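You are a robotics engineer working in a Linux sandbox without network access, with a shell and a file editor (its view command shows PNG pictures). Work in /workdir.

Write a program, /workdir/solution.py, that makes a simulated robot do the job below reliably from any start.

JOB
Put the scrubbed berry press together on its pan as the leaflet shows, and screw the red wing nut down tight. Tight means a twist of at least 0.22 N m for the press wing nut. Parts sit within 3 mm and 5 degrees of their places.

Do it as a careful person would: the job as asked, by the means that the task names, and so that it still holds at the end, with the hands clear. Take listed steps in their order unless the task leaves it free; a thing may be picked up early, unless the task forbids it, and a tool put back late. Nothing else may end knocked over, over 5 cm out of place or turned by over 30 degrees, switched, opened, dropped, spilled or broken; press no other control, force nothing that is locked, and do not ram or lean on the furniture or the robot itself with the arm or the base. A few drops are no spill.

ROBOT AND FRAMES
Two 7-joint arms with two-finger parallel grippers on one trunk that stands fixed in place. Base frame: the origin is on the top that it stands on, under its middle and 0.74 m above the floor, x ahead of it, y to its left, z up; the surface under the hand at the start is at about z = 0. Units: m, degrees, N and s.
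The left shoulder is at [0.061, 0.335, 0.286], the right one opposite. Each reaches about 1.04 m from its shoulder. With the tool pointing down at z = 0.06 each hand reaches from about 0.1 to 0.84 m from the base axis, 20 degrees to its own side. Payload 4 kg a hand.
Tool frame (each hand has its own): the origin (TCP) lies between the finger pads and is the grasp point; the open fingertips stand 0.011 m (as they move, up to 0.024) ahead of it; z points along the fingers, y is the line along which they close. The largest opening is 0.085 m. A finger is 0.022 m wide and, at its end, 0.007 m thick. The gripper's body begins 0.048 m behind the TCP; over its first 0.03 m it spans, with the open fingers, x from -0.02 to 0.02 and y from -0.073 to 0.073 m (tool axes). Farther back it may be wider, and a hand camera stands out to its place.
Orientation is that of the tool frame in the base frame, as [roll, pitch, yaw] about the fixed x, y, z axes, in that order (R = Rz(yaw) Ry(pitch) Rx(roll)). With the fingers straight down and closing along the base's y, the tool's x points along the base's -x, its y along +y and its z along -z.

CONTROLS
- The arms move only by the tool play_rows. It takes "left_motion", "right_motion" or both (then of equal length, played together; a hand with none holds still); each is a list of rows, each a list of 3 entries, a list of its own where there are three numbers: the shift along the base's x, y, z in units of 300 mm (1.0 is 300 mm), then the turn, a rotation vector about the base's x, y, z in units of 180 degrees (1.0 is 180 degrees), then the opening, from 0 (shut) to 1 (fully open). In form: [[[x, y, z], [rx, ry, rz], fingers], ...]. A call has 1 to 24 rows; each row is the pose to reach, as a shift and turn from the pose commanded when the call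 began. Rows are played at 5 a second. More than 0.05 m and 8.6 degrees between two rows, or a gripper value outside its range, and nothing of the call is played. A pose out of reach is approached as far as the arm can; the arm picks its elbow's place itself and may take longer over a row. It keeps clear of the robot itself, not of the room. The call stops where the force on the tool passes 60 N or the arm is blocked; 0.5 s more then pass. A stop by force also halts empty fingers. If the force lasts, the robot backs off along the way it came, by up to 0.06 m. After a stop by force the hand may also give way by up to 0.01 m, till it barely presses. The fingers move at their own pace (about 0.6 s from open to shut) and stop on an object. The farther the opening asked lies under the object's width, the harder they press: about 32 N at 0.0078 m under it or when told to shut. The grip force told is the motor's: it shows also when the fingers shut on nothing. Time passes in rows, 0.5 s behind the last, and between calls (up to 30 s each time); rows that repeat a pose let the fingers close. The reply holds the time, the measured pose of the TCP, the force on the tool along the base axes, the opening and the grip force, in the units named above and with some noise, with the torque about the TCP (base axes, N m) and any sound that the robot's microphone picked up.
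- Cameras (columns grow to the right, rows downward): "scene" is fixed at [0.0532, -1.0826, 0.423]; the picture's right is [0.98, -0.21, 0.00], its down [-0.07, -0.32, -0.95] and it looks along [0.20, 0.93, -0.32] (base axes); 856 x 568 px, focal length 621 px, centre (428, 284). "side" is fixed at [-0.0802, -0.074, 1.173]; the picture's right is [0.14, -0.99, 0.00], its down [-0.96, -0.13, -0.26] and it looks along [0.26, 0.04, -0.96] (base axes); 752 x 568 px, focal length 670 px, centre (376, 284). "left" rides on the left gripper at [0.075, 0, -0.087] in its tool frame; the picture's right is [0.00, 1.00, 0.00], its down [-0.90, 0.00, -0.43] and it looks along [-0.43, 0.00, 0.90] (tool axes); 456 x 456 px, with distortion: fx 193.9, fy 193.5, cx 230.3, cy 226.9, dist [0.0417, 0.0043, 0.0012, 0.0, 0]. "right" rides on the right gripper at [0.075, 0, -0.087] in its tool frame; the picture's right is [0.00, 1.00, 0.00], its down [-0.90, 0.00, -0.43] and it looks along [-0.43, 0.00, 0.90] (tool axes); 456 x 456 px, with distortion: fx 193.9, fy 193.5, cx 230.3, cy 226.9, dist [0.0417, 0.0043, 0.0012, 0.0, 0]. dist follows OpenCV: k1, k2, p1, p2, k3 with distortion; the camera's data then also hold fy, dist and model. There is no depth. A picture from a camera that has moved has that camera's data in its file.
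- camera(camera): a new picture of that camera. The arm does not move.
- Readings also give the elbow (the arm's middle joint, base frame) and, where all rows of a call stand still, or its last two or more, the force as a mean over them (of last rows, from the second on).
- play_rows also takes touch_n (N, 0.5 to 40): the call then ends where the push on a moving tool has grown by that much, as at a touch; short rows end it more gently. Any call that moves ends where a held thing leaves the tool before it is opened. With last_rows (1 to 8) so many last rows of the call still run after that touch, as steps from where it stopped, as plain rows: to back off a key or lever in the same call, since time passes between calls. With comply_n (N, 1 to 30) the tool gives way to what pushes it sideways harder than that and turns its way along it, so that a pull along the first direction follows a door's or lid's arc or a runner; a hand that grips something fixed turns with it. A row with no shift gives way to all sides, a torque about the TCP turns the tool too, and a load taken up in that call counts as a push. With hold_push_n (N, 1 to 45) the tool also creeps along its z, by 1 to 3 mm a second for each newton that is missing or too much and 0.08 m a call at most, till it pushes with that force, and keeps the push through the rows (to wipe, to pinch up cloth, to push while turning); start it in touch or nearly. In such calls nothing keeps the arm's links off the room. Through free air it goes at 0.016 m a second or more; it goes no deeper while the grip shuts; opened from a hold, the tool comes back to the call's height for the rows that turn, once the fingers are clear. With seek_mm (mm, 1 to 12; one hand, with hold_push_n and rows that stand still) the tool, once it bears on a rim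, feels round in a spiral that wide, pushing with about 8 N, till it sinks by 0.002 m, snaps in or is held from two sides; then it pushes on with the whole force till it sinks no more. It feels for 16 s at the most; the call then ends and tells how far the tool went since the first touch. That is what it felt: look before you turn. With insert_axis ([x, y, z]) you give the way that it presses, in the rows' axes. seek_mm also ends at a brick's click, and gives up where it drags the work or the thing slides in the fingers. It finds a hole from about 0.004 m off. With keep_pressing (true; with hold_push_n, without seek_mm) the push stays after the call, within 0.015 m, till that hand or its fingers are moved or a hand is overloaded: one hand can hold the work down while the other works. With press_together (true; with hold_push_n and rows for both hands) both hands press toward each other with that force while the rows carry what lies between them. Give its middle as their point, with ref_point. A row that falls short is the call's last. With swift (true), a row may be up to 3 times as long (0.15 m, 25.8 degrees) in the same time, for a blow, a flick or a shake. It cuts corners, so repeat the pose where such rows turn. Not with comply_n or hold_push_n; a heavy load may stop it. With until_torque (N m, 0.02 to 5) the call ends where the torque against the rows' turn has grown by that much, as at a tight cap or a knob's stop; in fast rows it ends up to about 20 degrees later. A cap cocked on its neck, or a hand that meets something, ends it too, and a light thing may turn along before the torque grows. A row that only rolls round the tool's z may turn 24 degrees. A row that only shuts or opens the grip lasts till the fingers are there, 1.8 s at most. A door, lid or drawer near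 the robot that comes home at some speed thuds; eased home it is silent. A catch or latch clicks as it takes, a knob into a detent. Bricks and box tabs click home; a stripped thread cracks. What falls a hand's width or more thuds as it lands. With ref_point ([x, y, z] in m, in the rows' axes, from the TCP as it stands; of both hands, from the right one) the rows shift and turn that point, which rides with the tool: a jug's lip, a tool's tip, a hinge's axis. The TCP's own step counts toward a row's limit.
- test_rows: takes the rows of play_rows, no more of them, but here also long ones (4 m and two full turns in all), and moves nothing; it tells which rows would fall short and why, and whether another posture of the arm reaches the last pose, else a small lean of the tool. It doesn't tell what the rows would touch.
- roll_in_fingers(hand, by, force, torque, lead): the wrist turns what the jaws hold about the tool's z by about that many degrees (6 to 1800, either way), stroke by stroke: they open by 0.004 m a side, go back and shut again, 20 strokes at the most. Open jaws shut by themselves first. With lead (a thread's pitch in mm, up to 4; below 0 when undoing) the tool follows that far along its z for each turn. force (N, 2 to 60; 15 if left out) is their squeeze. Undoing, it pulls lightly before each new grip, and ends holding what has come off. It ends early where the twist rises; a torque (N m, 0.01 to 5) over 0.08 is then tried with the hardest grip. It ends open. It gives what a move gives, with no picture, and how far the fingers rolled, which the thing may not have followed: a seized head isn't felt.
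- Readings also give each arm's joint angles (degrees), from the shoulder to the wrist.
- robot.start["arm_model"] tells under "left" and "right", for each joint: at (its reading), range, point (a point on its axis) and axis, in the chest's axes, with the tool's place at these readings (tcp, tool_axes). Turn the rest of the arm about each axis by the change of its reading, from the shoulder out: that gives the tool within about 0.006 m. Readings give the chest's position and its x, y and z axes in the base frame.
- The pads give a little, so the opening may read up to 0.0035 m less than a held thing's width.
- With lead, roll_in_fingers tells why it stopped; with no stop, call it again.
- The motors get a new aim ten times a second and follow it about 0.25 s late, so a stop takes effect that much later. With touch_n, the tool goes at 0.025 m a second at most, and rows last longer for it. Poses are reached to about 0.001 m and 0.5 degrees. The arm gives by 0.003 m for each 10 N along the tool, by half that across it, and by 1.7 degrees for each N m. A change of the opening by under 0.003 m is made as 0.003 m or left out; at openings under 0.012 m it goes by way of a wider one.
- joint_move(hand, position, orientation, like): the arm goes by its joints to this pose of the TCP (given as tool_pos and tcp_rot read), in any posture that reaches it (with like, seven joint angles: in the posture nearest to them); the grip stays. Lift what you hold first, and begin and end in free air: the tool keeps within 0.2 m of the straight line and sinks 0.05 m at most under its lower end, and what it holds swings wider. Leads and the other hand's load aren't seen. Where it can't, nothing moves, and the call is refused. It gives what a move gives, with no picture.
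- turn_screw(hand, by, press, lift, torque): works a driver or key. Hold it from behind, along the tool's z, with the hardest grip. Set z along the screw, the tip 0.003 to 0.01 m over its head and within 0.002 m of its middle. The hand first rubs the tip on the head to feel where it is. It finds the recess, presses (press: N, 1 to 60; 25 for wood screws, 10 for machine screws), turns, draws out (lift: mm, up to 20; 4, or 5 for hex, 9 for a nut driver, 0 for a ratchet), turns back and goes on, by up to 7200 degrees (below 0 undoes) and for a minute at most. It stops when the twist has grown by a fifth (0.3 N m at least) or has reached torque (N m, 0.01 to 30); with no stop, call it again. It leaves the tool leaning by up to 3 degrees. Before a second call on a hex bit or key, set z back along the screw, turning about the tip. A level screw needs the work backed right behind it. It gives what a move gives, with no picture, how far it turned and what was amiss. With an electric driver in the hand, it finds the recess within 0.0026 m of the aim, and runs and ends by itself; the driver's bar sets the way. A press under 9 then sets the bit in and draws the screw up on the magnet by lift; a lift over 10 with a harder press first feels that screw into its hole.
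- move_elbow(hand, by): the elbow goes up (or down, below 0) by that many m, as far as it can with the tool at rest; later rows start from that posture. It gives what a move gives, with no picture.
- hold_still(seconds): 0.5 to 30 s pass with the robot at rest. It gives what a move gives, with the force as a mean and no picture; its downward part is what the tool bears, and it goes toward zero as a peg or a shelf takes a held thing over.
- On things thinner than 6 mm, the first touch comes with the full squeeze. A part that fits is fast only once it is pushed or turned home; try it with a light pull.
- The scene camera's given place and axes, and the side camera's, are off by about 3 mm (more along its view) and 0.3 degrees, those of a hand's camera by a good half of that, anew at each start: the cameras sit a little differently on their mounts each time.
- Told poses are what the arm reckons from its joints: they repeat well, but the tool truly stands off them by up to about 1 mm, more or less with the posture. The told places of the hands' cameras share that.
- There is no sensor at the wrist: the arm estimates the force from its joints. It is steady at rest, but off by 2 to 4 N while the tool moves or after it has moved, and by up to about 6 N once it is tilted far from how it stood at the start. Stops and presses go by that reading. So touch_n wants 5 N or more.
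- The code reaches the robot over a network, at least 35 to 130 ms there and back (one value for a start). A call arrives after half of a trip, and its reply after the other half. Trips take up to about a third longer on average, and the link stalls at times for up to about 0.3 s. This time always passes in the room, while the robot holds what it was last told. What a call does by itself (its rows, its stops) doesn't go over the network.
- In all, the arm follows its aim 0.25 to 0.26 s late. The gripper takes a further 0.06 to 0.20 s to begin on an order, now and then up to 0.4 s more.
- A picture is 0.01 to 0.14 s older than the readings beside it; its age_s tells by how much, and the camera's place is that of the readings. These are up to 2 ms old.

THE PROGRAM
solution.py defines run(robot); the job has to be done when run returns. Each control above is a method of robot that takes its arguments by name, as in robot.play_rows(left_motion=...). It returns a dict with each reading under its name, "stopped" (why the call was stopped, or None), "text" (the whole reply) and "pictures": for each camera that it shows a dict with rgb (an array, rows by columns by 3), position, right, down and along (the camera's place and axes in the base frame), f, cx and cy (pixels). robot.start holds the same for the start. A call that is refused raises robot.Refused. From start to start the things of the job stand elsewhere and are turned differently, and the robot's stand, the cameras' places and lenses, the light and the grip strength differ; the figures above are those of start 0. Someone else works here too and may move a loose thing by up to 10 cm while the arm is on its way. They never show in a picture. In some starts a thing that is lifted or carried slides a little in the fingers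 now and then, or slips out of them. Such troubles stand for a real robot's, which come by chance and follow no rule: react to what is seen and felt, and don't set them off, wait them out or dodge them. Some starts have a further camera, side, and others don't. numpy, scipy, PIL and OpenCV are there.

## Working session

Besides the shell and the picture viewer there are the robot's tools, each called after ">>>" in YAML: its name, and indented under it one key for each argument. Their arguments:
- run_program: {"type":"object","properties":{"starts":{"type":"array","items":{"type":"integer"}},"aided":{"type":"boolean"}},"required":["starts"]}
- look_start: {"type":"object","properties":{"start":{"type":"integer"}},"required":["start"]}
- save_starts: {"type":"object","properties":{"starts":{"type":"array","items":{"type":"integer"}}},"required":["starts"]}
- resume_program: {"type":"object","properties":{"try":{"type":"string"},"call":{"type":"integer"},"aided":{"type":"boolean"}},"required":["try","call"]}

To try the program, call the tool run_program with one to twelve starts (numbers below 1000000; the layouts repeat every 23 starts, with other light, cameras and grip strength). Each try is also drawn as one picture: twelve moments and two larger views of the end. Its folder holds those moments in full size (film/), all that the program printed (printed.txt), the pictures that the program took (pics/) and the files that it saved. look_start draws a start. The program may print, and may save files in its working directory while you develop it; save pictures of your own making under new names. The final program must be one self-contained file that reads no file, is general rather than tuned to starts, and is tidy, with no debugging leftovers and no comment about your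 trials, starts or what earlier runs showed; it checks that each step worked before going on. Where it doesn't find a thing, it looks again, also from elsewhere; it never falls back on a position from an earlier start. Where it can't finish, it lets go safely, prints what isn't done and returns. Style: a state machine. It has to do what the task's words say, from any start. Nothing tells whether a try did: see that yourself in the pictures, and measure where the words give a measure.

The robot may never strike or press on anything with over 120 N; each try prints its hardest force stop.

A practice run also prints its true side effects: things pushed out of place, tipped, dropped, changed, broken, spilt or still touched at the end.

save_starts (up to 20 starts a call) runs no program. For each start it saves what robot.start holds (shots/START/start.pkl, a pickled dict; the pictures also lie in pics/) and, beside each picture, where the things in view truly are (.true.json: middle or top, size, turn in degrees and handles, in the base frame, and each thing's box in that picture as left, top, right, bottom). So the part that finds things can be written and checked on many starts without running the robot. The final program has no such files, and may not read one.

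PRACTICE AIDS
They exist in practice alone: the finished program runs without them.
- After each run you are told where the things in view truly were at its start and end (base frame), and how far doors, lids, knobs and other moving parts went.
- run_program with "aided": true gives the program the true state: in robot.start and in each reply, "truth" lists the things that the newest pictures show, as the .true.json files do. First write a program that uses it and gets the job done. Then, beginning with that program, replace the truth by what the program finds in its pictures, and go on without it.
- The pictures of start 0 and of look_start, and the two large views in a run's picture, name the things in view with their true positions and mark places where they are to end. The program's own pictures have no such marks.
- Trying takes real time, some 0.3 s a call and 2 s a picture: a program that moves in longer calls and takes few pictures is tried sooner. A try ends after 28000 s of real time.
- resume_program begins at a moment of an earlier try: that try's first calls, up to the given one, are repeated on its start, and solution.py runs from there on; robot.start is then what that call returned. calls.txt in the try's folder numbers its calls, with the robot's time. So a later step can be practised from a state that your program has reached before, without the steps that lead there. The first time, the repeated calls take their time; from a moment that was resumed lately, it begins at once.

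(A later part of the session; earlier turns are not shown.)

```bash
cd /workdir && cat src/d_view.py src/e_parts.py
```

```text
# ---------------------------------------------------------------- pictures and edge fitting

RAY_STEPS = np.concatenate([np.geomspace(0.001, 0.01, 6, endpoint=False), np.arange(0.01, 0.16, 0.004)])


def lookup(image, pixels):
    """The image's values at pixels of any array shape; zero outside."""
    flat = np.ascontiguousarray(np.clip(pixels, -9, 9000), np.float32).reshape(-1, 2)
    grid = np.pad(flat, ((0, -len(flat) % 512 or 512), (0, 0))).reshape(-1, 512, 2)
    values = cv2.remap(image, grid, None, cv2.INTER_LINEAR).reshape((-1,) + image.shape[2:])
    return values[:len(flat)].reshape(pixels.shape[:-1] + image.shape[2:])


def blurred(image, sigma):
    return cv2.GaussianBlur(image, (0, 0), sigma)


def hand_outlines(opening):
    """The corners of convex pieces that cover the gripper, in the tool frame."""
    y, tip = opening / 2, fingertip(opening)
    sections = [[(0.011, y, y + 0.008, tip), (0.011, y, y + 0.014, tip - 0.038)],
                [(0.014, y + 0.001, y + 0.016, tip - 0.036), (0.02, y + 0.001, y + 0.035, tip - 0.046)],
                [(0.02, y + 0.001, y + 0.035, tip - 0.044), (0.02, 0.006, 0.08, -0.075)],
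                [(0.009, 0, 0.022, -0.048), (0.016, 0, 0.035, -0.068)]]
    return [np.array([(x, side * y, z) for half, near, far, z in piece for x in (-half, half) for y in (near, far)])
            for piece in sections for side in (-1, 1)]


def camera_pose(picture):
    pose = np.eye(4)
    axes = np.column_stack([picture["right"], picture["down"], picture["along"]])
    pose[:3, :3], pose[:3, 3] = Rotation.from_matrix(axes).as_matrix(), picture["position"]
    return pose


@dataclass
class Lens:
    """A hand camera: its told place on the tool, how far it truly sits off that, and its colour cast."""
    mount: np.ndarray
    error: np.ndarray = field(default_factory=lambda: np.eye(4))
    cast: np.ndarray = field(default_factory=lambda: np.zeros(2))


class View:
    """A picture of a hand camera."""

    def __init__(self, picture, lens, opening):
        self.lens, self.told = lens, camera_pose(picture)
        self.tool = self.told @ inverse(lens.mount)
        self.focal = np.array([picture["f"], picture.get("fy", picture["f"])])
        self.centre = np.array([picture["cx"], picture["cy"]]) - 0.25
        self.distortion = np.array(picture.get("dist", np.zeros(5)), float)
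        self.image = blurred(picture["rgb"].astype(np.float32), 0.6)
        self.clear = self.uncovered(apply(self.tool, corners) for corners in hand_outlines(opening))
        self.lines = self._line_directions()

    def uncovered(self, hulls):
        """1 at the pixels that none of the convex hulls covers, else 0."""
        mask = np.zeros(self.image.shape[:2], np.uint8)
        mask[3:-3, 3:-3] = 1
        for corners in hulls:
            corners = corners[(corners - self.eye) @ self.camera[:3, 2] > 0.005]
            if len(corners):
                cv2.fillConvexPoly(mask, cv2.convexHull(self.project(corners).round().astype(np.int32)), 0)
        return cv2.erode(mask, np.ones((5, 5))).astype(np.float32)

    def _line_directions(self):
        """For each pixel the doubled angle of its gradient, as a vector that nears length 1 on a distinct edge."""
        level = blurred(self.image.mean(axis=2), 3)[..., None] + 25
        dx, dy = (cv2.Sobel(self.image, cv2.CV_32F, *order) / (8 * level) for order in ((1, 0), (0, 1)))
        doubled = blurred(np.dstack([(dx * dx - dy * dy).mean(axis=2), (2 * dx * dy).mean(axis=2)]), 0.7)
        return doubled / (length(doubled)[..., None] + 0.02 ** 2)

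    @cached_property
    def busy(self):
        """For each pixel how much edge there is about it (0 to 1)."""
        return blurred(length(self.lines), 1.5)

    @cached_property
    def glints(self):
        """Near 1 about small bright spots, else 0."""
        grey = self.image.mean(axis=2)
        ground = cv2.morphologyEx(grey, cv2.MORPH_OPEN, cv2.getStructuringElement(cv2.MORPH_ELLIPSE, (21, 21)))
        ground = np.maximum(ground, cv2.medianBlur(grey.astype(np.uint8), 41))
        return cv2.dilate(np.clip((grey / (ground + 1) - 1.05) / 0.25, 0, 1), np.ones((7, 7)))

    @property
    def camera(self):
        return self.told @ self.lens.error

    @property
    def eye(self):
        return self.camera[:3, 3]

    def project(self, points):
        camera = self.camera
        local = (points - camera[:3, 3]) @ camera[:3, :3]
        x, y = np.moveaxis(np.clip(local[..., :2] / np.maximum(local[..., 2:], 1e-4), -4, 4), -1, 0)
        k1, k2, p1, p2, k3 = self.distortion
        r2 = x * x + y * y
        radial = 1 + r2 * (k1 + r2 * (k2 + r2 * k3))
        bent = np.stack([x * radial + 2 * p1 * x * y + p2 * (r2 + 2 * x * x),
                         y * radial + 2 * p2 * x * y + p1 * (r2 + 2 * y * y)], axis=-1)
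        return bent * self.focal + self.centre

    def hues(self, points):
        """How much redder than green and how much greener than blue the points look; the table has (0, 0)."""
        return -np.diff(np.log(lookup(self.image, self.project(points)) + 8), axis=-1) - self.lens.cast

    def sees(self, points):
        return lookup(self.clear, self.project(points)) > 0.99

    def outline(self, points, directions):
        """Where edge points fall in the picture, and the edges' normals there."""
        pixels = self.project(points)
        along = unit(self.project(points + 1e-4 * directions) - pixels)
        return pixels, along[..., ::-1] * [1, -1]

    def agreement(self, pixels, normals):
        """Near 1 where the picture has an edge with that normal, about 0 on blank or cluttered ground."""
        x, y = normals[..., 0], normals[..., 1]
        found = lookup(self.lines, pixels)
        return found[..., 0] * (x * x - y * y) + found[..., 1] * 2 * x * y

    def nearest_edges(self, pixels, normals, reach):
        """How far along each normal the picture's edge lies, in pixels, and how distinct it is (0 to 1)."""
        offsets = np.arange(-reach - 1, reach + 1.01, 0.5)
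        probes = pixels[:, None] + offsets[:, None] * normals[:, None]
        along = (normals[:, ::-1] * [1, -1])[:, None]
        profile = sum(lookup(self.image, probes + step * along) for step in (-1, 0, 1)) / 3
        slope = length(profile[:, 2:] - profile[:, :-2]) / (np.sqrt(3) * (profile.mean(axis=(1, 2))[:, None] + 25))
        before, here, after, offsets = slope[:, :-2], slope[:, 1:-1], slope[:, 2:], offsets[2:-2]
        merit = ((here >= before) & (here > after)) * here / (here + 0.06) * np.exp(-(offsets / reach) ** 2)
        best = np.arange(len(pixels)), merit.argmax(axis=1)
        before, here, after = before[best], here[best], after[best]
        fine = np.clip(0.25 * (before - after) / np.minimum(before + after - 2 * here, -1e-9), -0.25, 0.25)
        return offsets[best[1]] + fine, (merit[best] > 0) * here ** 2 / (here ** 2 + 0.025 ** 2)


@dataclass(eq=False)
class Body:
    """A shape at a pose."""
    shape: Shape
    pose: np.ndarray

    @property
    def middle(self):
        return apply(self.pose, self.shape.middle)

    @property
    def points(self):
        return apply(self.pose, self.shape.points)

    def distance(self, points, within=np.inf):
        """The signed distance to the body; where that is surely over within, only a lower bound."""
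        distances = length(points - self.middle) - self.shape.radius
        near = distances < within
        if near.any():
            distances[near] = self.shape.distance(apply(inverse(self.pose), points[near]))
        return distances

    def visible_edges(self, view, others=(), masked=True):
        """The edge points that the view can tell apart, with their directions, in the body's own frame."""
        eye = view.eye
        curves = self.shape.edges(apply(inverse(self.pose), eye))
        edges, owner = np.vstack(curves), np.repeat(np.arange(len(curves)), [len(curve) for curve in curves])
        points = apply(self.pose, edges[:, :3])
        keep = np.flatnonzero(view.sees(points) | (not masked))
        for body in (self, *others):
            to_eye = eye - points[keep]
            rays = points[keep, None] + RAY_STEPS[:, None] * unit(to_eye)[:, None]
            depth = -0.0002 if body is self else np.minimum(RAY_STEPS / 4 - 0.001, 0.0015)
            blocked = (body.distance(rays, 0.002) < depth) & (RAY_STEPS < length(to_eye)[:, None])
            keep = keep[~blocked.any(axis=1)]
        edges, owner, points = edges[keep], owner[keep], points[keep]
        pixels, normals = view.outline(points, edges[:, 3:] @ self.pose[:3, :3].T)
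        a, b = cKDTree(pixels).query_pairs(4.0, output_type="ndarray").T
        merging = ((owner[a] != owner[b]) & (np.abs((normals[a] * normals[b]).sum(1)) > 0.9)
                   & (np.abs(((pixels[a] - pixels[b]) * normals[a]).sum(1)) < 2.0))
        ranges = length(points - eye)
        return np.delete(edges, np.where(ranges[a] > ranges[b], a, b)[merging], axis=0)


def fit_edges(sightings, place, spread, reaches):
    """The parameters, near zero by about their spread, that lay a body's edges onto the pictures' edges.

    sightings holds pairs of a view and the edges to be found in it. place(parameters, view) gives the body's
    pose for that view, and reaches tells for each round how many pixels away an edge is looked for.
    """
    spread = np.array(spread, float)
    sightings = [(view, edges) for view, edges in sightings if len(edges)]
    values = np.zeros(len(spread))
    for reach in reaches if sightings else ():
        slopes, offsets, weights = [], [], []
        for view, edges in sightings:
            pose = place(values * spread, view)
            pixels, normals = view.outline(apply(pose, edges[:, :3]), edges[:, 3:] @ pose[:3, :3].T)
            offset, weight = view.nearest_edges(pixels, normals, reach)
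            moved = [view.project(apply(place((values + step) * spread, view), edges[:, :3]))
                     for step in 0.01 * np.eye(len(spread))]
            slopes.append(((np.array(moved) - pixels) * normals).sum(axis=2).T / 0.01)
            offsets.append(offset)
            weights.append(weight * (lookup(view.clear, pixels) > 0.99))
        slopes, offsets, weights = np.vstack(slopes), np.concatenate(offsets), np.concatenate(weights)
        step = np.zeros(len(spread))
        for scale in (reach, reach / 2, reach / 3, reach / 3):
            weighted = slopes.T * (weights / (1 + ((offsets - slopes @ step) / scale) ** 2) ** 2)
            step = np.linalg.solve(weighted @ slopes + np.eye(len(spread)), weighted @ offsets - values)
        values += step
    return values * spread


def support(body, views, others=()):
    """How well the pictures bear the body out (1 at best), and on how many edge points that rests."""
    scores = [np.zeros(0)]
    for view in views:
        edges = body.visible_edges(view, others)
        scores.append(view.agreement(*view.outline(apply(body.pose, edges[:, :3]), edges[:, 3:] @ body.pose[:3, :3].T)))
    scores = np.concatenate(scores)
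    return scores.sum() / (len(scores) + 5), len(scores)


def refined(body, views, spread, others=(), reaches=(4, 3, 2), axes=np.eye(3)):
    """The body moved onto its edges in the pictures; spread says how far it may shift and turn on each axis."""
    spread = np.array(spread, float)
    free = np.flatnonzero(spread)
    for rounds in (reaches, (2, 1.5, 1.5)):
        start = body.pose @ shift(*body.shape.middle)

        def place(values, _view=None):
            change = np.zeros(6)
            change[free] = values
            return nudged(start, (change.reshape(2, 3) @ axes.T).ravel()) @ shift(*-body.shape.middle)

        sightings = [(view, body.visible_edges(view, others)) for view in views]
        body = Body(body.shape, place(fit_edges(sightings, place, spread[free], rounds)))
    return body


# ---------------------------------------------------------------- the press and its parts

FLOOR = 0.0525
RING_TOP = 0.0686
SPINDLE_TOP = 0.188
OUTLET = 0.090
POCKET = 0.056
POCKET_ANGLES = range(0, 360, 45)

# The pan's frame lies on the table under the spindle, its x axis toward the outlet.
SPINDLE = Tube(0, 0.007, FLOOR, SPINDLE_TOP)
PAN = Shape(
    Tube(0, 0.115, 0.046, FLOOR), Tube(0.108, 0.115, FLOOR, 0.0703), Octagon(0.0463, 0.0663, FLOOR, RING_TOP), SPINDLE,
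    Tube(0, 0.014, 0.015, FLOOR, at=(OUTLET, 0)),
    *[Block(size, turn("z", angle) @ shift(*middle)) for angle in (60, 180, 300)
      for size, middle in (((0.05, 0.026, 0.01), (0.116, 0, 0.005)), ((0.03, 0.016, 0.044), (0.102, 0, 0.022)))],
    edges=[circle([0, 0, 0.0703], 0.1078)] + [
        segment(*apply(turn("z", angle), [(flat, -half, RING_TOP), (flat, half, RING_TOP)]))
        for flat, half in ((0.0462, 0.017), (0.0502, 0.016), (0.0615, 0.016), (0.0663, 0.025))
        for angle in POCKET_ANGLES])

# The leaflet's frame lies under the middle of its lower edge, its x axis toward the back.
SHEET = Block((0.002, 0.42, 0.297), shift(z=0.003) @ turn("y", 30) @ shift(z=0.1485))
LEAFLET = Shape(SHEET, Block((0.19, 0.42, 0.002), shift(0.1, 0, 0.001)), Block((0.08, 0.3, 0.15), shift(0.15, 0, 0.075)),
                edges=SHEET.rims)

TRUNK = Shape(Tube(0, 0.052, 0, 0.047), Tube(0, 0.042, 0, 0.085), Block((0.19, 0.054, 0.024), shift(-0.016, 0.006, 0.091)),
              Rod((0, 0, 0.1), (-0.155, 0, 0.72), 0.018), Ball((-0.11, 0, 0.83), 0.15))

RACK_BLOCK = Block((0.128, 0.184, 0.022), shift(z=0.011))
RACK = Shape(RACK_BLOCK)
SLOTS = [shift(x, y, 0.006) for x in (-0.033, 0.033) for y in (-0.069, -0.023, 0.023, 0.069)]


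def grips(width, lowest, depth, tilts, at=(0.0, 0.0), azimuths=(0,)):
    """Tool poses on a part, the best first, tilted about the closing line.

    The pads reach down to lowest, and their point depth behind the fingertips lies over the point at.
    """
    heights = lowest + depth * np.cos(np.radians(tilts)) + 0.011 * np.abs(np.sin(np.radians(tilts)))
    return [shift(*at, height) @ aimed(azimuth, tilt) @ shift(z=depth - fingertip(width))
            for tilt, height in zip(tilts, heights) for azimuth in azimuths]


@dataclass(eq=False)
class Kind:
    """A kind of thing. Its hue is as View.hues gives it; a turn by period about its z axis leaves it the same."""
    name: str
    shape: Shape
    hue: tuple
    period: int = 0
    width: float = 0.0
    grips: list = ()

    @property
    def turns(self):
        return np.array([turn("z", angle) for angle in range(0, 360, self.period or 15)])


METAL = (0.0, 0.0)
STRAINER = Kind(
    "strainer", Shape(Tube(0, 0.0095, 0, 0.012), Tube(0, 0.0145, 0.012, 0.014), Tube(0, 0.0125, 0.014, 0.035)),
    METAL, 0, 0.025, grips(0.025, 0.0165, 0.01, (0, 20, -20, 40, 55)))
DRAIN_PLATE = Kind(
    "drain plate", Shape(Tube(0.00775, 0.045, 0, 0.003), Tube(0.00775, 0.0115, 0.003, 0.02)),
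    METAL, 0, 0.023, grips(0.023, 0.004, 0.009, (50, 56, -42)))
PRESS_PLATE = Kind(
    "press plate", Shape(Tube(0.0125, 0.045, 0, 0.016), Tube(0.0125, 0.025, 0.016, 0.03)),
    (0.15, 0.17), 0, 0.05, grips(0.05, 0.017, 0.01, (40, 50, -38)))
SPACER = Kind(
    "spacer", Shape(Tube(0.00775, 0.027, 0, 0.022)),
    (0.26, 0.21), 0, 0.054, grips(0.054, 0.002, 0.01, (40, 25, 50, 0, -35)))
STAVE = Kind(
    "stave", Shape(Block((0.036, 0.01, 0.095), shift(z=0.0475))),
    (0.2, 0.29), 180, 0.01, grips(0.01, 0.077, 0.009, (0,)) + grips(0.01, 0.072, 0.01, (20, -20, 35, -35, 50)))
HOOP = Kind(
    "hoop", Shape(Octagon(0.053, 0.065, 0.015, 0.018), Octagon(0.062, 0.065, 0, 0.015),
                  *[Block((0.004, 0.03, 0.026), shift(x, 0, 0.031)) for x in (-0.063, 0.063)]),
    METAL, 180, 0.004, grips(0.004, 0.021, 0.011, (0, 20, -20, 35, -35), (0.063, 0), (90, -90)))
COLLAR = Kind(
    "collar", Shape(Tube(0.00775, 0.022, 0, 0.01)),
    (0.24, 0.9), 0, 0.044, grips(0.044, 0.001, 0.005, (0,)) + grips(0.044, 0.001, 0.012, (35, 50, -35)))
NUT = Kind(
    "wing nut", Shape(Tube(0.0075, 0.0155, 0, 0.03),
                      *[Rod((side * 0.016, 0, 0.021), (side * 0.045, 0, 0.021), 0.0055) for side in (-1, 1)],
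                      *[Ball((side * 0.05, 0, 0.021), 0.0095) for side in (-1, 1)]),
    (0.8, 0.08), 180, 0.031, grips(0.031, 0.008, 0.01, (0,)))
FULL_RACK = Kind(
    "stave rack", Shape(RACK_BLOCK, *[Block((0.036, 0.01, 0.095), slot @ shift(z=0.0475)) for slot in SLOTS],
                        edges=[edge for edge in RACK_BLOCK.rims if edge[:, 2].min() > 0.02]), (0.19, 0.24), 180)


@dataclass(eq=False)
class Seat:
    """Where a part belongs, in the pan's frame, and the height at which its underside first meets its guide."""
    kind: Kind
    pose: np.ndarray
    entry: float
    any_turn: bool = False


STAVE_TOP = FLOOR + 0.095
SEATS = [Seat(STRAINER, shift(OUTLET, 0, FLOOR - 0.012), FLOOR),
         Seat(DRAIN_PLATE, shift(z=FLOOR), SPINDLE_TOP),
         Seat(PRESS_PLATE, shift(z=FLOOR + 0.003), SPINDLE_TOP),
         *[Seat(SPACER, shift(z=FLOOR + 0.033 + 0.022 * below), SPINDLE_TOP) for below in range(3)],
         *[Seat(STAVE, turn("z", angle) @ shift(POCKET, 0, FLOOR) @ turn("z", 90), RING_TOP) for angle in POCKET_ANGLES],
         Seat(HOOP, shift(z=STAVE_TOP - 0.015) @ turn("z", 90), STAVE_TOP),
         Seat(COLLAR, shift(z=FLOOR + 0.099), SPINDLE_TOP),
         Seat(NUT, shift(z=FLOOR + 0.109), SPINDLE_TOP, any_turn=True)]
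```

```bash
cd /workdir && cat src/f_find.py src/g_arm.py
```

```text
# ---------------------------------------------------------------- finding things

def grid(centre, half, spacing, z=0.0):
    """Points of a level square or oblong about centre."""
    steps = [np.arange(-count, count + 1) * spacing for count in np.round(np.broadcast_to(half, 2) / spacing)]
    return np.stack(np.meshgrid(centre[0] + steps[0], centre[1] + steps[1], [z], indexing="ij"), axis=-1)[:, :, 0]


def best_placement(shape, poses, half, spacing, views, others=(), axes=np.eye(3)):
    """The body that fits the pictures best, of those at the poses or up to half off them along the first two axes."""
    offsets = grid((0, 0), half, spacing).reshape(-1, 1, 3) @ axes.T
    line_maps = [blurred(view.lines, max(1.0, 0.5 * spacing * view.focal[0] / length(view.eye - poses[0][:3, 3])))
                 for view in views]
    best_score, best = -np.inf, None
    for pose in poses:
        total, count = np.zeros(len(offsets)), np.full(len(offsets), 30.0)
        for view, lines in zip(views, line_maps):
            edges = Body(shape, pose).visible_edges(view, others, masked=False)
            edges = edges[::len(edges) // 100 + 1]
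            points = apply(pose, edges[:, :3])
            x, y = view.outline(points, edges[:, 3:] @ pose[:3, :3].T)[1].T
            pixels = view.project(points + offsets)
            found, clear = lookup(lines, pixels), lookup(view.clear, pixels)
            total += ((found[..., 0] * (x * x - y * y) + found[..., 1] * 2 * x * y) * clear).sum(axis=1)
            count += clear.sum(axis=1)
        scores = total / count
        if scores.max() > best_score:
            best_score, best = scores.max(), Body(shape, shift(*offsets[scores.argmax(), 0]) @ pose)
    return best


def nearest_views(point, views, count=6):
    return sorted((view for view in views if view.sees(point)), key=lambda view: length(view.eye - point))[:count]


def learn_cast(view):
    """Takes the colour of the bare table, which fills most of the view, as neutral."""
    points = grid((0.28, view.eye[1]), (0.26, 0.4), 0.01).reshape(-1, 3)
    view.lens.cast = view.lens.cast + np.median(view.hues(points[view.sees(points)]), axis=0)


def find_pan(views):
    """The pan with its outlet on any of the ring's flats, or None."""
    points = grid((0.35, 0.0), (0.4, 0.7), 0.005, 0.06)
    votes = sum(view.sees(points) * np.where(view.hues(points)[..., 0] < -0.12, 1.0, -1.0) for view in views)
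    disc = length(grid((0, 0), 0.14, 0.005))
    kernel = np.select([disc < 0.11, (disc > 0.125) & (disc < 0.14)], [1.0, -1.0])
    match = cv2.filter2D(np.sign(votes), -1, kernel, borderType=cv2.BORDER_CONSTANT)
    x, y, _ = points[np.unravel_index(match.argmax(), match.shape)]
    pan = best_placement(PAN, [shift(x, y) @ turn("z", angle) for angle in range(160, 205, 5)], 0.033, 0.003, views)
    pan = refined(pan, views, (0.005, 0.005, 0, 0, 0, 4))
    score, count = support(pan, views)
    return pan if score > 0.3 and count > 150 else None


def calibrate(lens, pan, views):
    """Learns the camera's mounting error from views of the pan from several sides; gives the pan's pose."""
    for reaches in ((4, 4, 3, 3, 2), (2, 1.5, 1.5)):
        def moved(values, start=pan.pose):
            return nudged(start, [values[0], values[1], 0, 0, 0, values[2]])

        def place(values, view):
            return view.camera @ inverse(nudged(np.eye(4), values[3:])) @ inverse(view.camera) @ moved(values)

        found = fit_edges([(view, pan.visible_edges(view)) for view in views], place,
                          (0.004, 0.004, 3, 0.002, 0.002, 0.003, 0.05, 0.05, 0.1), reaches)
        pan, lens.error = Body(PAN, moved(found)), lens.error @ nudged(np.eye(4), found[3:])
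    return pan


def facing_outlet(pan, views):
    """The pan turned so that its x axis points to the hole in its floor, or None."""
    hole = Shape(Tube(0, 0.01, FLOOR - 0.001, FLOOR), edges=[circle([0, 0, FLOOR], 0.0105)])
    poses = [pan.pose @ turn("z", angle) for angle in POCKET_ANGLES]
    scores = np.array([support(Body(hole, pose @ shift(OUTLET)), views, [pan])[0] for pose in poses])
    return Body(PAN, poses[scores.argmax()]) if scores.max() > 0.2 + np.sort(scores)[-2] else None


def find_leaflet(views, pan):
    """The leaflet on its stand behind the pan, or None."""
    centre = pan.pose[:3, 3] + [0.22, 0, 0]
    views = nearest_views(centre, views, 8)
    poses = [shift(*centre) @ turn("z", angle) for angle in range(-15, 16, 3)]
    leaflet = best_placement(LEAFLET, poses, (0.12, 0.36), 0.01, views)
    leaflet = refined(leaflet, views, (0.01, 0.01, 0, 0, 0, 3), reaches=(6, 4, 3))
    return leaflet if support(leaflet, views)[0] > 0.5 else None


def likeness(kind, views, cells, others):
    """In what share of the views each cell looks like the kind. Metal is as grey as the bench, but not blank."""
    votes, count = np.zeros(cells.shape[:2]), np.full(cells.shape[:2], 0.3)
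    for view in views:
        pixels = view.project(cells)
        free = view.uncovered(apply(body.pose, hull) for body in others for hull in body.shape.hulls)
        weight = lookup(view.clear * free, pixels) * np.clip(unit(view.eye - cells)[..., 2] * 2 - 0.8, 0, 1)
        alike = length(view.hues(cells) - kind.hue) < 0.06 + 0.2 * length(np.array(kind.hue))
        if kind.hue == METAL:
            alike = alike * lookup(view.glints if kind is STRAINER else view.busy, pixels)
        votes += weight * alike
        count += weight
    return votes / count


def candidates(kind, views, centre, half, others, count):
    """The likeliest bodies of the kind that stand on the bench about centre, each with its score; the best first."""
    shape, spacing = kind.shape, 0.004
    cells = grid(centre, half, spacing, 0.034 if kind is STRAINER else min(shape.middle[2], 0.02))
    radius = length(shape.points[:, :2]).max()
    inside = length(grid((0, 0), 1.5 * radius + 0.008, spacing)) < radius
    kernel = inside / inside.sum() - 0.5 * ~inside / (~inside).sum()
    match = cv2.filter2D(likeness(kind, views, cells, others), -1, kernel, borderType=cv2.BORDER_CONSTANT)
    found = []
    while len(found) < count and match.max() > 0.03:
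        peak, cell = match.max(), cells[np.unravel_index(match.argmax(), match.shape)]
        match[length(cells - cell) < 1.3 * radius + 0.01] = 0
        near = nearest_views(cell, views)
        poses = [shift(*cell[:2]) @ turn("z", angle) for angle in range(0, kind.period or 1, 9)]
        body = best_placement(shape, poses, 0.012 + radius / 5, 0.003, near, others)
        body = refined(body, near, (0.004, 0.004, 0, 0, 0, 5 * bool(kind.period)), others)
        found.append((support(body, near, others)[0] + 0.3 * peak, body))
    return sorted(found, key=lambda pair: -pair[0])


def measured_in_hand(body, view, pad):
    """The held body as the view shows it: it may have slid along the pads, and turned about their point pad."""
    axes = view.tool[:3, :3]
    poses = [view.tool @ shift(*pad) @ turn("y", angle) @ inverse(view.tool @ shift(*pad)) @ body.pose
             for angle in (0, -5, 5, -10, 10)]
    spread = (0.004, 0.0007, 0.004, 0.3, 3, 0.3)
    tries = [body, best_placement(body.shape, poses, 0.01, 0.002, [view], axes=axes[:, [0, 2, 1]])]
    tries = [refined(start, [view], spread, axes=axes) for start in tries]
    scores = [support(found, [view])[0] for found in tries]
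    best = int(scores[1] > scores[0] + 0.04)
    return tries[best], scores[best]


# ---------------------------------------------------------------- driving the arms

class Setback(Exception):
    """A step that did not work as planned."""


class Readings:
    """The robot, and the newest of each of its readings."""

    def __init__(self, robot):
        self.robot, self.values = robot, dict(robot.start)

    def call(self, control, **arguments):
        try:
            reply = getattr(self.robot, control)(**arguments)
        except self.robot.Refused as refusal:
            raise Setback(f"{control} was refused: {refusal}") from None
        self.values.update(reply)
        return reply


class Arm:
    ROWS_PER_CALL = 24

    def __init__(self, readings, hand):
        self.readings, self.hand = readings, hand
        self.side = 1 if hand == "left" else -1
        self.kinematics = Kinematics(readings.robot.start, hand)
        self.aim, self.grip = self.pose, min(self.opening, FULL_OPENING)
        picture = readings.robot.start["pictures"].get(hand) or self._picture()
        self.lens = Lens(inverse(self.pose) @ camera_pose(picture))
        self.first_view = View(picture, self.lens, self.opening)
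        foot = self.kinematics.points[0, :2]
        self.base = Body(Shape(Tube(0, 0.055, 0, 0.22, foot), Ball([*foot, self.kinematics.shoulder[2]], 0.085)),
                         np.eye(4))

    def _reading(self, name):
        return np.array(self.readings.values[f"{self.hand}_{name}"], float)

    @property
    def pose(self):
        pose = shift(*self._reading("tool_pos"))
        pose[:3, :3] = Rotation.from_euler("xyz", self._reading("tcp_rot"), degrees=True).as_matrix()
        return pose

    @property
    def posture(self):
        return np.radians(self._reading("joint angles"))

    @property
    def opening(self):
        return float(self._reading("gripper_width"))

    @property
    def force(self):
        return self._reading("wrist_force")

    @property
    def torque(self):
        return self._reading("ft_torque")

    def body(self):
        """The whole arm, as it stands now, as an obstacle."""
        (tool,), (points,), _ = self.kinematics.chain(self.posture[None])
        palm = apply(tool, (0, 0, -0.11))
        return Body(Shape(Rod(points[1], points[3], 0.065), Rod(points[3], points[5], 0.06), Rod(points[5], palm, 0.06),
                          Ball(palm, 0.11), Ball(apply(tool, (0, 0, -0.03)), 0.08)), np.eye(4))

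    def _picture(self):
        return self.readings.call("camera", camera=self.hand)["pictures"][self.hand]

    def look(self):
        return View(self._picture(), self.lens, min(self.opening, FULL_OPENING))

    def _rows(self, poses):
        changes = difference(np.array(poses), self.aim) / [0.3, 0.3, 0.3, 180, 180, 180]
        return [[change[:3].tolist(), change[3:].tolist(), self.grip / FULL_OPENING] for change in changes]

    def _calls(self, goals, stride, sweep, pause):
        """The poses on the way through the goals, in lots that one call can play."""
        poses, start = [], self.aim
        for goal in goals:
            change = difference(goal, start)
            count = int(np.ceil(max(length(change[:3]) / stride, length(change[3:]) / sweep, 1e-6)))
            poses += [nudged(start, change * step / count) for step in range(1, count + 1)]
            start = goal
        poses += poses[-1:] * pause
        size = min(self.ROWS_PER_CALL, int(170 / sweep))
        return [poses[first:first + size] for first in range(0, len(poses), size)]

    def move(self, *goals, stride=0.04, sweep=7.0, pause=0, **options):
        """Moves along straight lines through the goals; tells why it stopped early, else None."""
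        for poses in self._calls(goals, stride, sweep, pause):
            reply = self.readings.call("play_rows", **{f"{self.hand}_motion": self._rows(poses)}, **options)
            short = next((f"{name}: {text}" for name, text in reply.items() if "out of reach" in name), None)
            if reply["stopped"] or short:
                self.aim = self.pose
                return reply["stopped"] or short
            self.aim = poses[-1]
        return None

    def go(self, *goals, **options):
        """A move through free air, which has to arrive."""
        why = self.move(*goals, **options)
        if why:
            raise Setback(why)
        if length(difference(self.aim, self.pose)[:3]) > 0.002:
            self.aim = self.pose

    def settle(self, goal, point=(0, 0, 0), tolerance=0.0003):
        """Goes to the goal and corrects what is left over, judged at a point of the tool frame."""
        self.go(goal, pause=1)
        for _ in range(4):
            left = difference(goal, self.pose)
            if length(apply(goal, point) - apply(self.pose, point)) < tolerance and length(left[3:]) < 0.3:
                break
            self.go(nudged(self.aim, left), pause=1)

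    def set_opening(self, opening, pause=2):
        self.grip = float(np.clip(opening, 0, FULL_OPENING))
        self.move(self.aim, pause=pause)

    def swing(self, posture):
        """Goes to the posture on a straight line of the joints, in pieces short enough to be taken directly."""
        start = self.posture
        pieces = int(np.ceil((np.abs(posture - start) / np.radians([50, 40, 50, 50, 80, 60, 150])).max() + 1e-9))
        for share in np.arange(1, pieces + 1) / pieces:
            like = start + share * (posture - start)
            goal = self.kinematics.pose(like)
            reply = self.readings.call(
                "joint_move", hand=self.hand, position=goal[:3, 3].tolist(), like=np.degrees(like).tolist(),
                orientation=Rotation.from_matrix(goal[:3, :3]).as_euler("xyz", degrees=True).tolist())
            arrived = not reply["stopped"] and length(difference(goal, self.pose)[:3]) < 0.003
            self.aim = goal if arrived else self.pose
            if reply["stopped"] or np.abs(self.posture - like).max() > np.radians(25):
                raise Setback(reply["stopped"] or "the arm took another posture")
```

```bash
cd /workdir && cat src/h_world.py src/j_job.py
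```

```text
# ---------------------------------------------------------------- planning

HOVER = 0.31
RISES = np.array([0, 0.012, 0.025, 0.04, 0.06, 0.085, 0.115, 0.15, 0.2, 1.0])


def tightness(room):
    """From 0 with ample room to 1 with none left; infinite where room lacks."""
    return np.where(room > 0, np.exp(-np.abs(room)), np.inf)


def travel_cost(posture, postures):
    return 0.06 * np.abs(postures - posture) @ [1, 1, 1, 1, 1, 1, 0.5]


@dataclass(eq=False)
class Way:
    """A path between a tool pose and the free air above it: straight up, or slanting back toward the wrist."""
    end: np.ndarray
    slanting: bool
    cost: float = 0.0
    top: np.ndarray = None

    def at(self, rise):
        rise = min(rise, HOVER - self.end[2, 3])
        back = self.slanting * np.interp(rise, (0.006, 0.04, 0.25), (0, 0.04, 0.09))
        return shift(*(rise * UP - back * unit(self.end[:3, 0] * [1, 1, 0]))) @ self.end

    def between(self, start, stop):
        """The poses to go through from one rise to another."""
        corners = [rise for rise in (0.006, 0.04) if self.slanting and min(start, stop) < rise < max(start, stop)]
        return [self.at(rise) for rise in sorted(corners, reverse=stop < start) + [stop]]


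class World:
    """What stands on the bench, as far as it is known. The bench and its pan stand in a corner of the room."""

    CORNER = np.array([0.46, 0.615])
    BERTH = 0.012

    def __init__(self, arms, pan):
        self.pan = pan
        self.furniture = [Body(TRUNK, np.eye(4))] + [arm.base for arm in arms]
        self.resting = {arm: arm.body() for arm in arms}
        self.things = []

    def occluders(self, *but):
        return [body for body in (self.pan, *self.furniture, *self.things) if body not in but]

    def gaps(self, spheres, arm, ignore=()):
        """How much room each set of spheres has. What is no part of the job gets a wider berth."""
        centres, radii = spheres[..., :3], spheres[..., 3]
        nearest = (self.pan.pose[:2, 3] + self.CORNER - centres[..., :2]).min(axis=-1) - self.BERTH
        wide = self.furniture + [body for other, body in self.resting.items() if other is not arm]
        for body in (*wide, self.pan, *self.things):
            if body not in ignore:
                distance = body.distance(centres, radii + 0.06) - (self.BERTH if body in wide else 0.0005)
                nearest = np.minimum(nearest, distance)
        return np.where((centres[..., 2] > 1.3 * radii - 0.002).all(axis=-1), (nearest - radii).min(axis=-1), -1.0)

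    def hand_risk(self, arm, tools, carried, ignore=()):
        spheres = np.broadcast_to(carried, tools.shape[:-2] + carried.shape).copy()
        spheres[..., :3] = carried[:, :3] @ np.swapaxes(tools[..., :3, :3], -1, -2) + tools[..., None, :3, 3]
        return tightness(self.gaps(spheres, arm, ignore) / 0.008)

    def link_risk(self, arm, postures):
        hand, links = arm.kinematics.spheres(postures, hand_spheres(FULL_OPENING)[::3])
        own = length(hand[:, :, None, :3] - links[:, None, :4, :3]) - hand[:, :, None, 3] - links[:, None, :4, 3]
        return tightness(np.minimum(self.gaps(links, arm, [arm.base]), own.min(axis=(1, 2))) / 0.025)

    def posture_risk(self, arm, postures):
        straight_wrist = np.exp(-np.abs(postures[:, 5]) / 0.25)
        return self.link_risk(arm, postures) + tightness((arm.kinematics.leeway(postures) - 3) / 10) + straight_wrist

    def best_posture(self, arm, goals, carried):
        """The safest near posture that holds one of the goals, or None."""
        postures, which = arm.kinematics.solutions(goals)
        if not len(postures):
            return None
        costs = (self.hand_risk(arm, goals, carried)[which] + self.posture_risk(arm, postures)
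                 + travel_cost(arm.posture, postures))
        return postures[costs.argmin()] if np.isfinite(costs.min()) else None

    def best_way(self, arm, ways, loads, start):
        """The best of the ways for an arm that comes from the posture start, or None.

        Each load is a set of spheres that ride with the tool, and the bodies that it may touch.
        """
        paths = np.array([[way.at(rise) for rise in RISES] for way in ways])
        costs = np.array([way.cost + 0.3 * way.slanting for way in ways])
        costs += np.max([self.hand_risk(arm, paths, *load).max(axis=1) for load in loads], axis=0)
        free = np.flatnonzero(np.isfinite(costs))
        if not len(free):
            return None
        postures, which = arm.kinematics.solutions(paths[free, 0])
        if not len(postures):
            return None
        which, risks = free[which], self.posture_risk(arm, postures)
        for goals in paths[which][:, [3, 5, 7, 8, 9]].swapaxes(0, 1):
            before, postures = postures, arm.kinematics.follow(postures, goals, 3)
            smooth = arm.kinematics.reaches(postures, goals) & (np.abs(postures - before).max(axis=1) < 0.7)
            risks = np.maximum(risks, np.where(smooth, self.posture_risk(arm, postures), np.inf))
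        costs = costs[which] + risks + travel_cost(start, postures)
        best = costs.argmin()
        return replace(ways[which[best]], cost=costs[best], top=postures[best]) if np.isfinite(costs[best]) else None

    def route(self, arm, goal, carried):
        """Postures to swing through, the goal last."""
        kinematics, ends = arm.kinematics, np.array([arm.posture, goal])

        def risks(postures):
            tools = kinematics.chain(postures)[0]
            return np.maximum(self.hand_risk(arm, tools, carried), self.link_risk(arm, postures)), tools[:, 2, 3]

        bearable, heights = risks(ends)
        bearable, lowest = np.clip(bearable.max() + 0.1, 0.4, 1.0), heights.min() - 0.03

        def clear(a, b):
            risk, heights = risks(np.linspace(a, b, int(np.abs(b - a).max() / 0.07) + 3)[1:-1])
            return risk.max() <= bearable and heights.min() > lowest

        if clear(*ends):
            return [goal]
        random = np.random.default_rng(0)
        trees = [[[ends[0]]], [[goal]]]
        for attempt in range(400):
            near, far = trees[attempt % 2], trees[1 - attempt % 2]
            spread = np.radians([30, 20, 30, 20, 30, 25, 40]) * (0.4 + attempt / 150)
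            via = np.clip(ends[0] + random.random(7) * (goal - ends[0]) + spread * random.normal(size=7),
                          kinematics.low + 0.1, kinematics.high - 0.1)
            branch, other = (min(tree, key=lambda path: length(path[-1] - via)) for tree in (near, far))
            if clear(branch[-1], via):
                near.append(branch + [via])
                if clear(via, other[-1]):
                    path = branch + [via] + other[::-1]
                    return (path[::-1] if attempt % 2 else path)[1:]
        raise Setback("no way leads there")


# ---------------------------------------------------------------- the job

TOUCH = 8.0


@dataclass(eq=False)
class Part(Body):
    kind: Kind = None
    seat: Seat = None

    def spheres(self, hold):
        """The part as spheres in the frame of the tool, which has the pose hold in the part's frame."""
        points = self.shape.points[::len(self.shape.points) // 90 + 1] * [1, 1, 0.95] + [0, 0, 0.001]
        return np.pad(apply(inverse(hold), points), ((0, 0), (0, 1)), constant_values=0.001)


class Job:
    def __init__(self, robot):
        self.readings = Readings(robot)
        self.arms = [Arm(self.readings, hand) for hand in ("left", "right")]
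        self.parked = {}
        self.active = None
        self.parts = []

    # ------------------------------------------------------------ getting about

    def travel(self, arm, posture, carried):
        if self.active not in (None, arm):
            self.park(self.active)
        self.active = arm
        for via in self.world.route(arm, posture, carried):
            arm.swing(via)

    def park(self, arm):
        hand = hand_spheres(FULL_OPENING)
        if arm not in self.parked:
            y = arm.side * max(0.3, arm.side * self.world.pan.pose[1, 3] + 0.43)
            goals = np.array([shift(0.3, y, 0.42) @ aimed(azimuth) for azimuth in range(0, 360, 30)])
            self.parked[arm] = self.world.best_posture(arm, goals, hand)
        self.travel(arm, self.parked[arm], hand)
        self.world.resting[arm], self.active = arm.body(), None

    def look_from(self, arm, eye, azimuths=range(0, 360, 30), tilts=(10, 25)):
        goals = np.array([aimed(azimuth, tilt) for azimuth in azimuths for tilt in tilts])
        goals[:, :3, 3] = eye - goals[:, :3, :3] @ arm.lens.mount[:3, 3]
        hand = hand_spheres(FULL_OPENING)
        posture = self.world.best_posture(arm, goals, hand)
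        if posture is None:
            return []
        self.travel(arm, posture, hand)
        return [arm.look()]

    # ------------------------------------------------------------ the survey

    def survey(self):
        views = [arm.first_view for arm in self.arms]
        for view in views:
            learn_cast(view)
        self.world = world = World(self.arms, find_pan(views))
        centre = world.pan.pose[:3, 3]
        unknown = Body(Shape(Block((0.25, 0.9, 0.27), shift(0.34, 0.1, 0.135))), shift(*centre))
        world.furniture.append(unknown)
        self.park(self.arms[1])
        views, self.pans = [], {}
        for arm in self.arms:
            outward, near = heading(centre - arm.kinematics.shoulder), []
            for swing, tilt, height, back in ((-110, 0, 0.33, 0.06), (-40, 15, 0.4, 0), (40, 0, 0.33, 0.06), (110, 15, 0.4, 0)):
                azimuth = outward + swing * arm.side
                eye = centre + apply(turn("z", azimuth), (back, 0, height))
                near += self.look_from(arm, eye, azimuth + np.array([-10, 0, 10]), [tilt])
            self.pans[arm] = facing_outlet(calibrate(arm.lens, world.pan, near), near)
            world.pan = self.pans[arm]
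            views += near
            for x, y in ((-0.15, 0.2), (0.1, 0.2), (0.13, 0.42), (-0.07, 0.45)):
                views += self.look_from(arm, centre + [x, arm.side * y, 0.42])
        world.furniture.remove(unknown)
        world.furniture.append(find_leaflet(views, world.pan))
        for kind, count in ((FULL_RACK, 1), (PRESS_PLATE, 1), (NUT, 1), (COLLAR, 1), (SPACER, 3), (HOOP, 1),
                            (DRAIN_PLATE, 1), (STRAINER, 1)):
            found = candidates(kind, views, centre + [0.04, 0, 0], (0.4, 0.6), world.occluders(), count + 2)[:count]
            print(kind.name, [(round(score, 2), body.pose[:2, 3]) for score, body in found])
            if kind is FULL_RACK:
                self.rack = Body(RACK, found[0][1].pose)
                world.things.append(self.rack)
                parts = [Part(STAVE.shape, self.rack.pose @ slot, STAVE) for slot in SLOTS]
            else:
                parts = [Part(kind.shape, body.pose, kind) for _, body in found]
            self.parts += parts
            world.things += parts

    # ------------------------------------------------------------ picking and placing

    def way_to_seat(self, arm, seat, hold, start):
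        turns = STRAINER.turns if seat.any_turn else seat.kind.turns
        ways = [Way(end, False) for end in self.world.pan.pose @ seat.pose @ turns @ hold]
        return self.world.best_way(arm, ways, [(hand_spheres(seat.kind.width + 0.008), ())], start)

    def plan(self, part, seat):
        kind, options = part.kind, []
        for rank, hold in enumerate(kind.grips):
            for arm in self.arms:
                ways = [Way(end, slanting) for end in part.pose @ kind.turns @ hold
                        for slanting in ((False,) if kind is STAVE else (False, True))]
                loads = [(hand_spheres(kind.width + 0.02), ()), (part.spheres(hold), (part, self.rack) if kind is STAVE else (part,))]
                there = self.world.best_way(arm, ways, loads, arm.posture)
                back = there and self.way_to_seat(arm, seat, hold, there.top)
                if back:
                    cost = there.cost + back.cost + 0.1 * rank + 0.3 * (arm is not self.active)
                    options.append((cost, arm, there, rank, back.cost))
        print("plan", kind.name, [(round(o[0], 2), o[1].hand[0], o[3], int(o[2].slanting), round(o[4], 2)) for o in sorted(options, key=lambda o: o[0])[:5]])
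        if not options:
            raise Setback(f"no grip on the {kind.name}")
        return min(options, key=lambda option: option[0])[1:3]

    def locate(self, part, view):
        others = self.world.occluders(part)
        spread = (0.003, 0.003, 0, 0, 0, 3 * bool(part.kind.period))
        found = refined(part, [view], spread, others)
        score, count = support(found, [view], others)
        print("locate", part.kind.name, difference(found.pose, part.pose) * [1e3, 1e3, 1e3, 1, 1, 1], round(score, 2), count)
        part.pose = found.pose

    def pick(self, part, arm, way):
        kind, hold = part.kind, inverse(part.pose) @ way.end
        self.travel(arm, way.top, hand_spheres(FULL_OPENING))
        rise = max(0.05, 0.135 - way.end[2, 3])
        arm.grip = FULL_OPENING
        arm.go(*way.between(1, rise), pause=1)
        self.locate(part, arm.look())
        way.end, arm.grip = part.pose @ hold, kind.width + 0.02
        arm.go(way.at(rise), pause=2)
        arm.go(*way.between(rise, 0), stride=0.005, touch_n=TOUCH)
        self.locate(part, arm.look())
        way.end = part.pose @ hold
        arm.settle(way.end)
        arm.set_opening(0)
        if abs(arm.opening - kind.width) > 0.004:
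            raise Setback(f"the {kind.name} is not between the fingers")
        self.hold = inverse(part.pose) @ arm.pose
        self.world.things.remove(part)
        arm.go(*way.between(0, 0.04), stride=0.01)
        arm.go(*way.between(0.04, 1))

    def measure(self, part, arm):
        """Takes the held part's place in the hand, and the pan's place, from one picture."""
        view = arm.look()
        expected = Body(part.shape, view.tool @ inverse(self.hold))
        held, score = measured_in_hand(expected, view, (0, 0, fingertip(part.kind.width) - 0.01))
        others = self.world.things + [held]
        pan = refined(self.pans[arm], [view], (0.0005, 0.0005, 0, 0, 0, 0.1), others, reaches=(2.5, 2))
        change = difference(held.pose, expected.pose).reshape(2, 3) @ view.tool[:3, :3]
        print("measure", part.kind.name, change.ravel() * [1e3, 1e3, 1e3, 1, 1, 1], round(score, 2), "pan",
              difference(pan.pose, self.pans[arm].pose)[[0, 1, 5]] * [1e3, 1e3, 1], np.round(support(pan, [view], others), 2))
        self.hold = inverse(held.pose) @ view.tool
        return pan

    def bring(self, part, arm, seat):
        """Brings the held part to just over its guide; gives the way down to its seat."""
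        way = self.way_to_seat(arm, seat, self.hold, arm.posture)
        if not way:
            raise Setback(f"no way to the seat of the {part.kind.name}")
        self.travel(arm, way.top, np.vstack([hand_spheres(part.kind.width), part.spheres(self.hold)]))
        place = inverse(self.world.pan.pose) @ way.end @ inverse(self.hold)
        rise = seat.entry - seat.pose[2, 3] + 0.022
        arm.go(way.at(rise + 0.02), pause=1)
        for rise in (rise, rise - 0.012):
            way.end = self.measure(part, arm).pose @ place @ self.hold
            arm.settle(way.at(rise), inverse(self.hold)[:3, 3])
        return way

    def place(self, part, arm, seat):
        way = self.bring(part, arm, seat)
        left = difference(way.end, arm.pose)[2]
        why = arm.move(shift(z=left - 0.006) @ arm.aim, stride=0.004, touch_n=TOUCH)
        short = arm.pose[2, 3] - way.end[2, 3]
        print("insert", part.kind.name, "short", round(short * 1000, 1), why, arm.force)
        if short > 0.004:
            arm.look()
            raise Setback(f"the {part.kind.name} did not go home")
        part.pose, part.seat = way.end @ inverse(self.hold), seat
        arm.set_opening(part.kind.width + 0.008)
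        self.world.things.append(part)
        arm.go(way.at(0.04), stride=0.01)
        arm.grip = min(part.kind.width + 0.03, FULL_OPENING)
        arm.go(way.at(1))
        arm.look()

    def run(self):
        self.survey()
        for seat in SEATS[:-1]:
            part = next(part for part in self.parts if part.kind is seat.kind and not part.seat)
            arm, way = self.plan(part, seat)
            self.pick(part, arm, way)
            self.place(part, arm, seat)


def run(robot):
    Job(robot).run()
```

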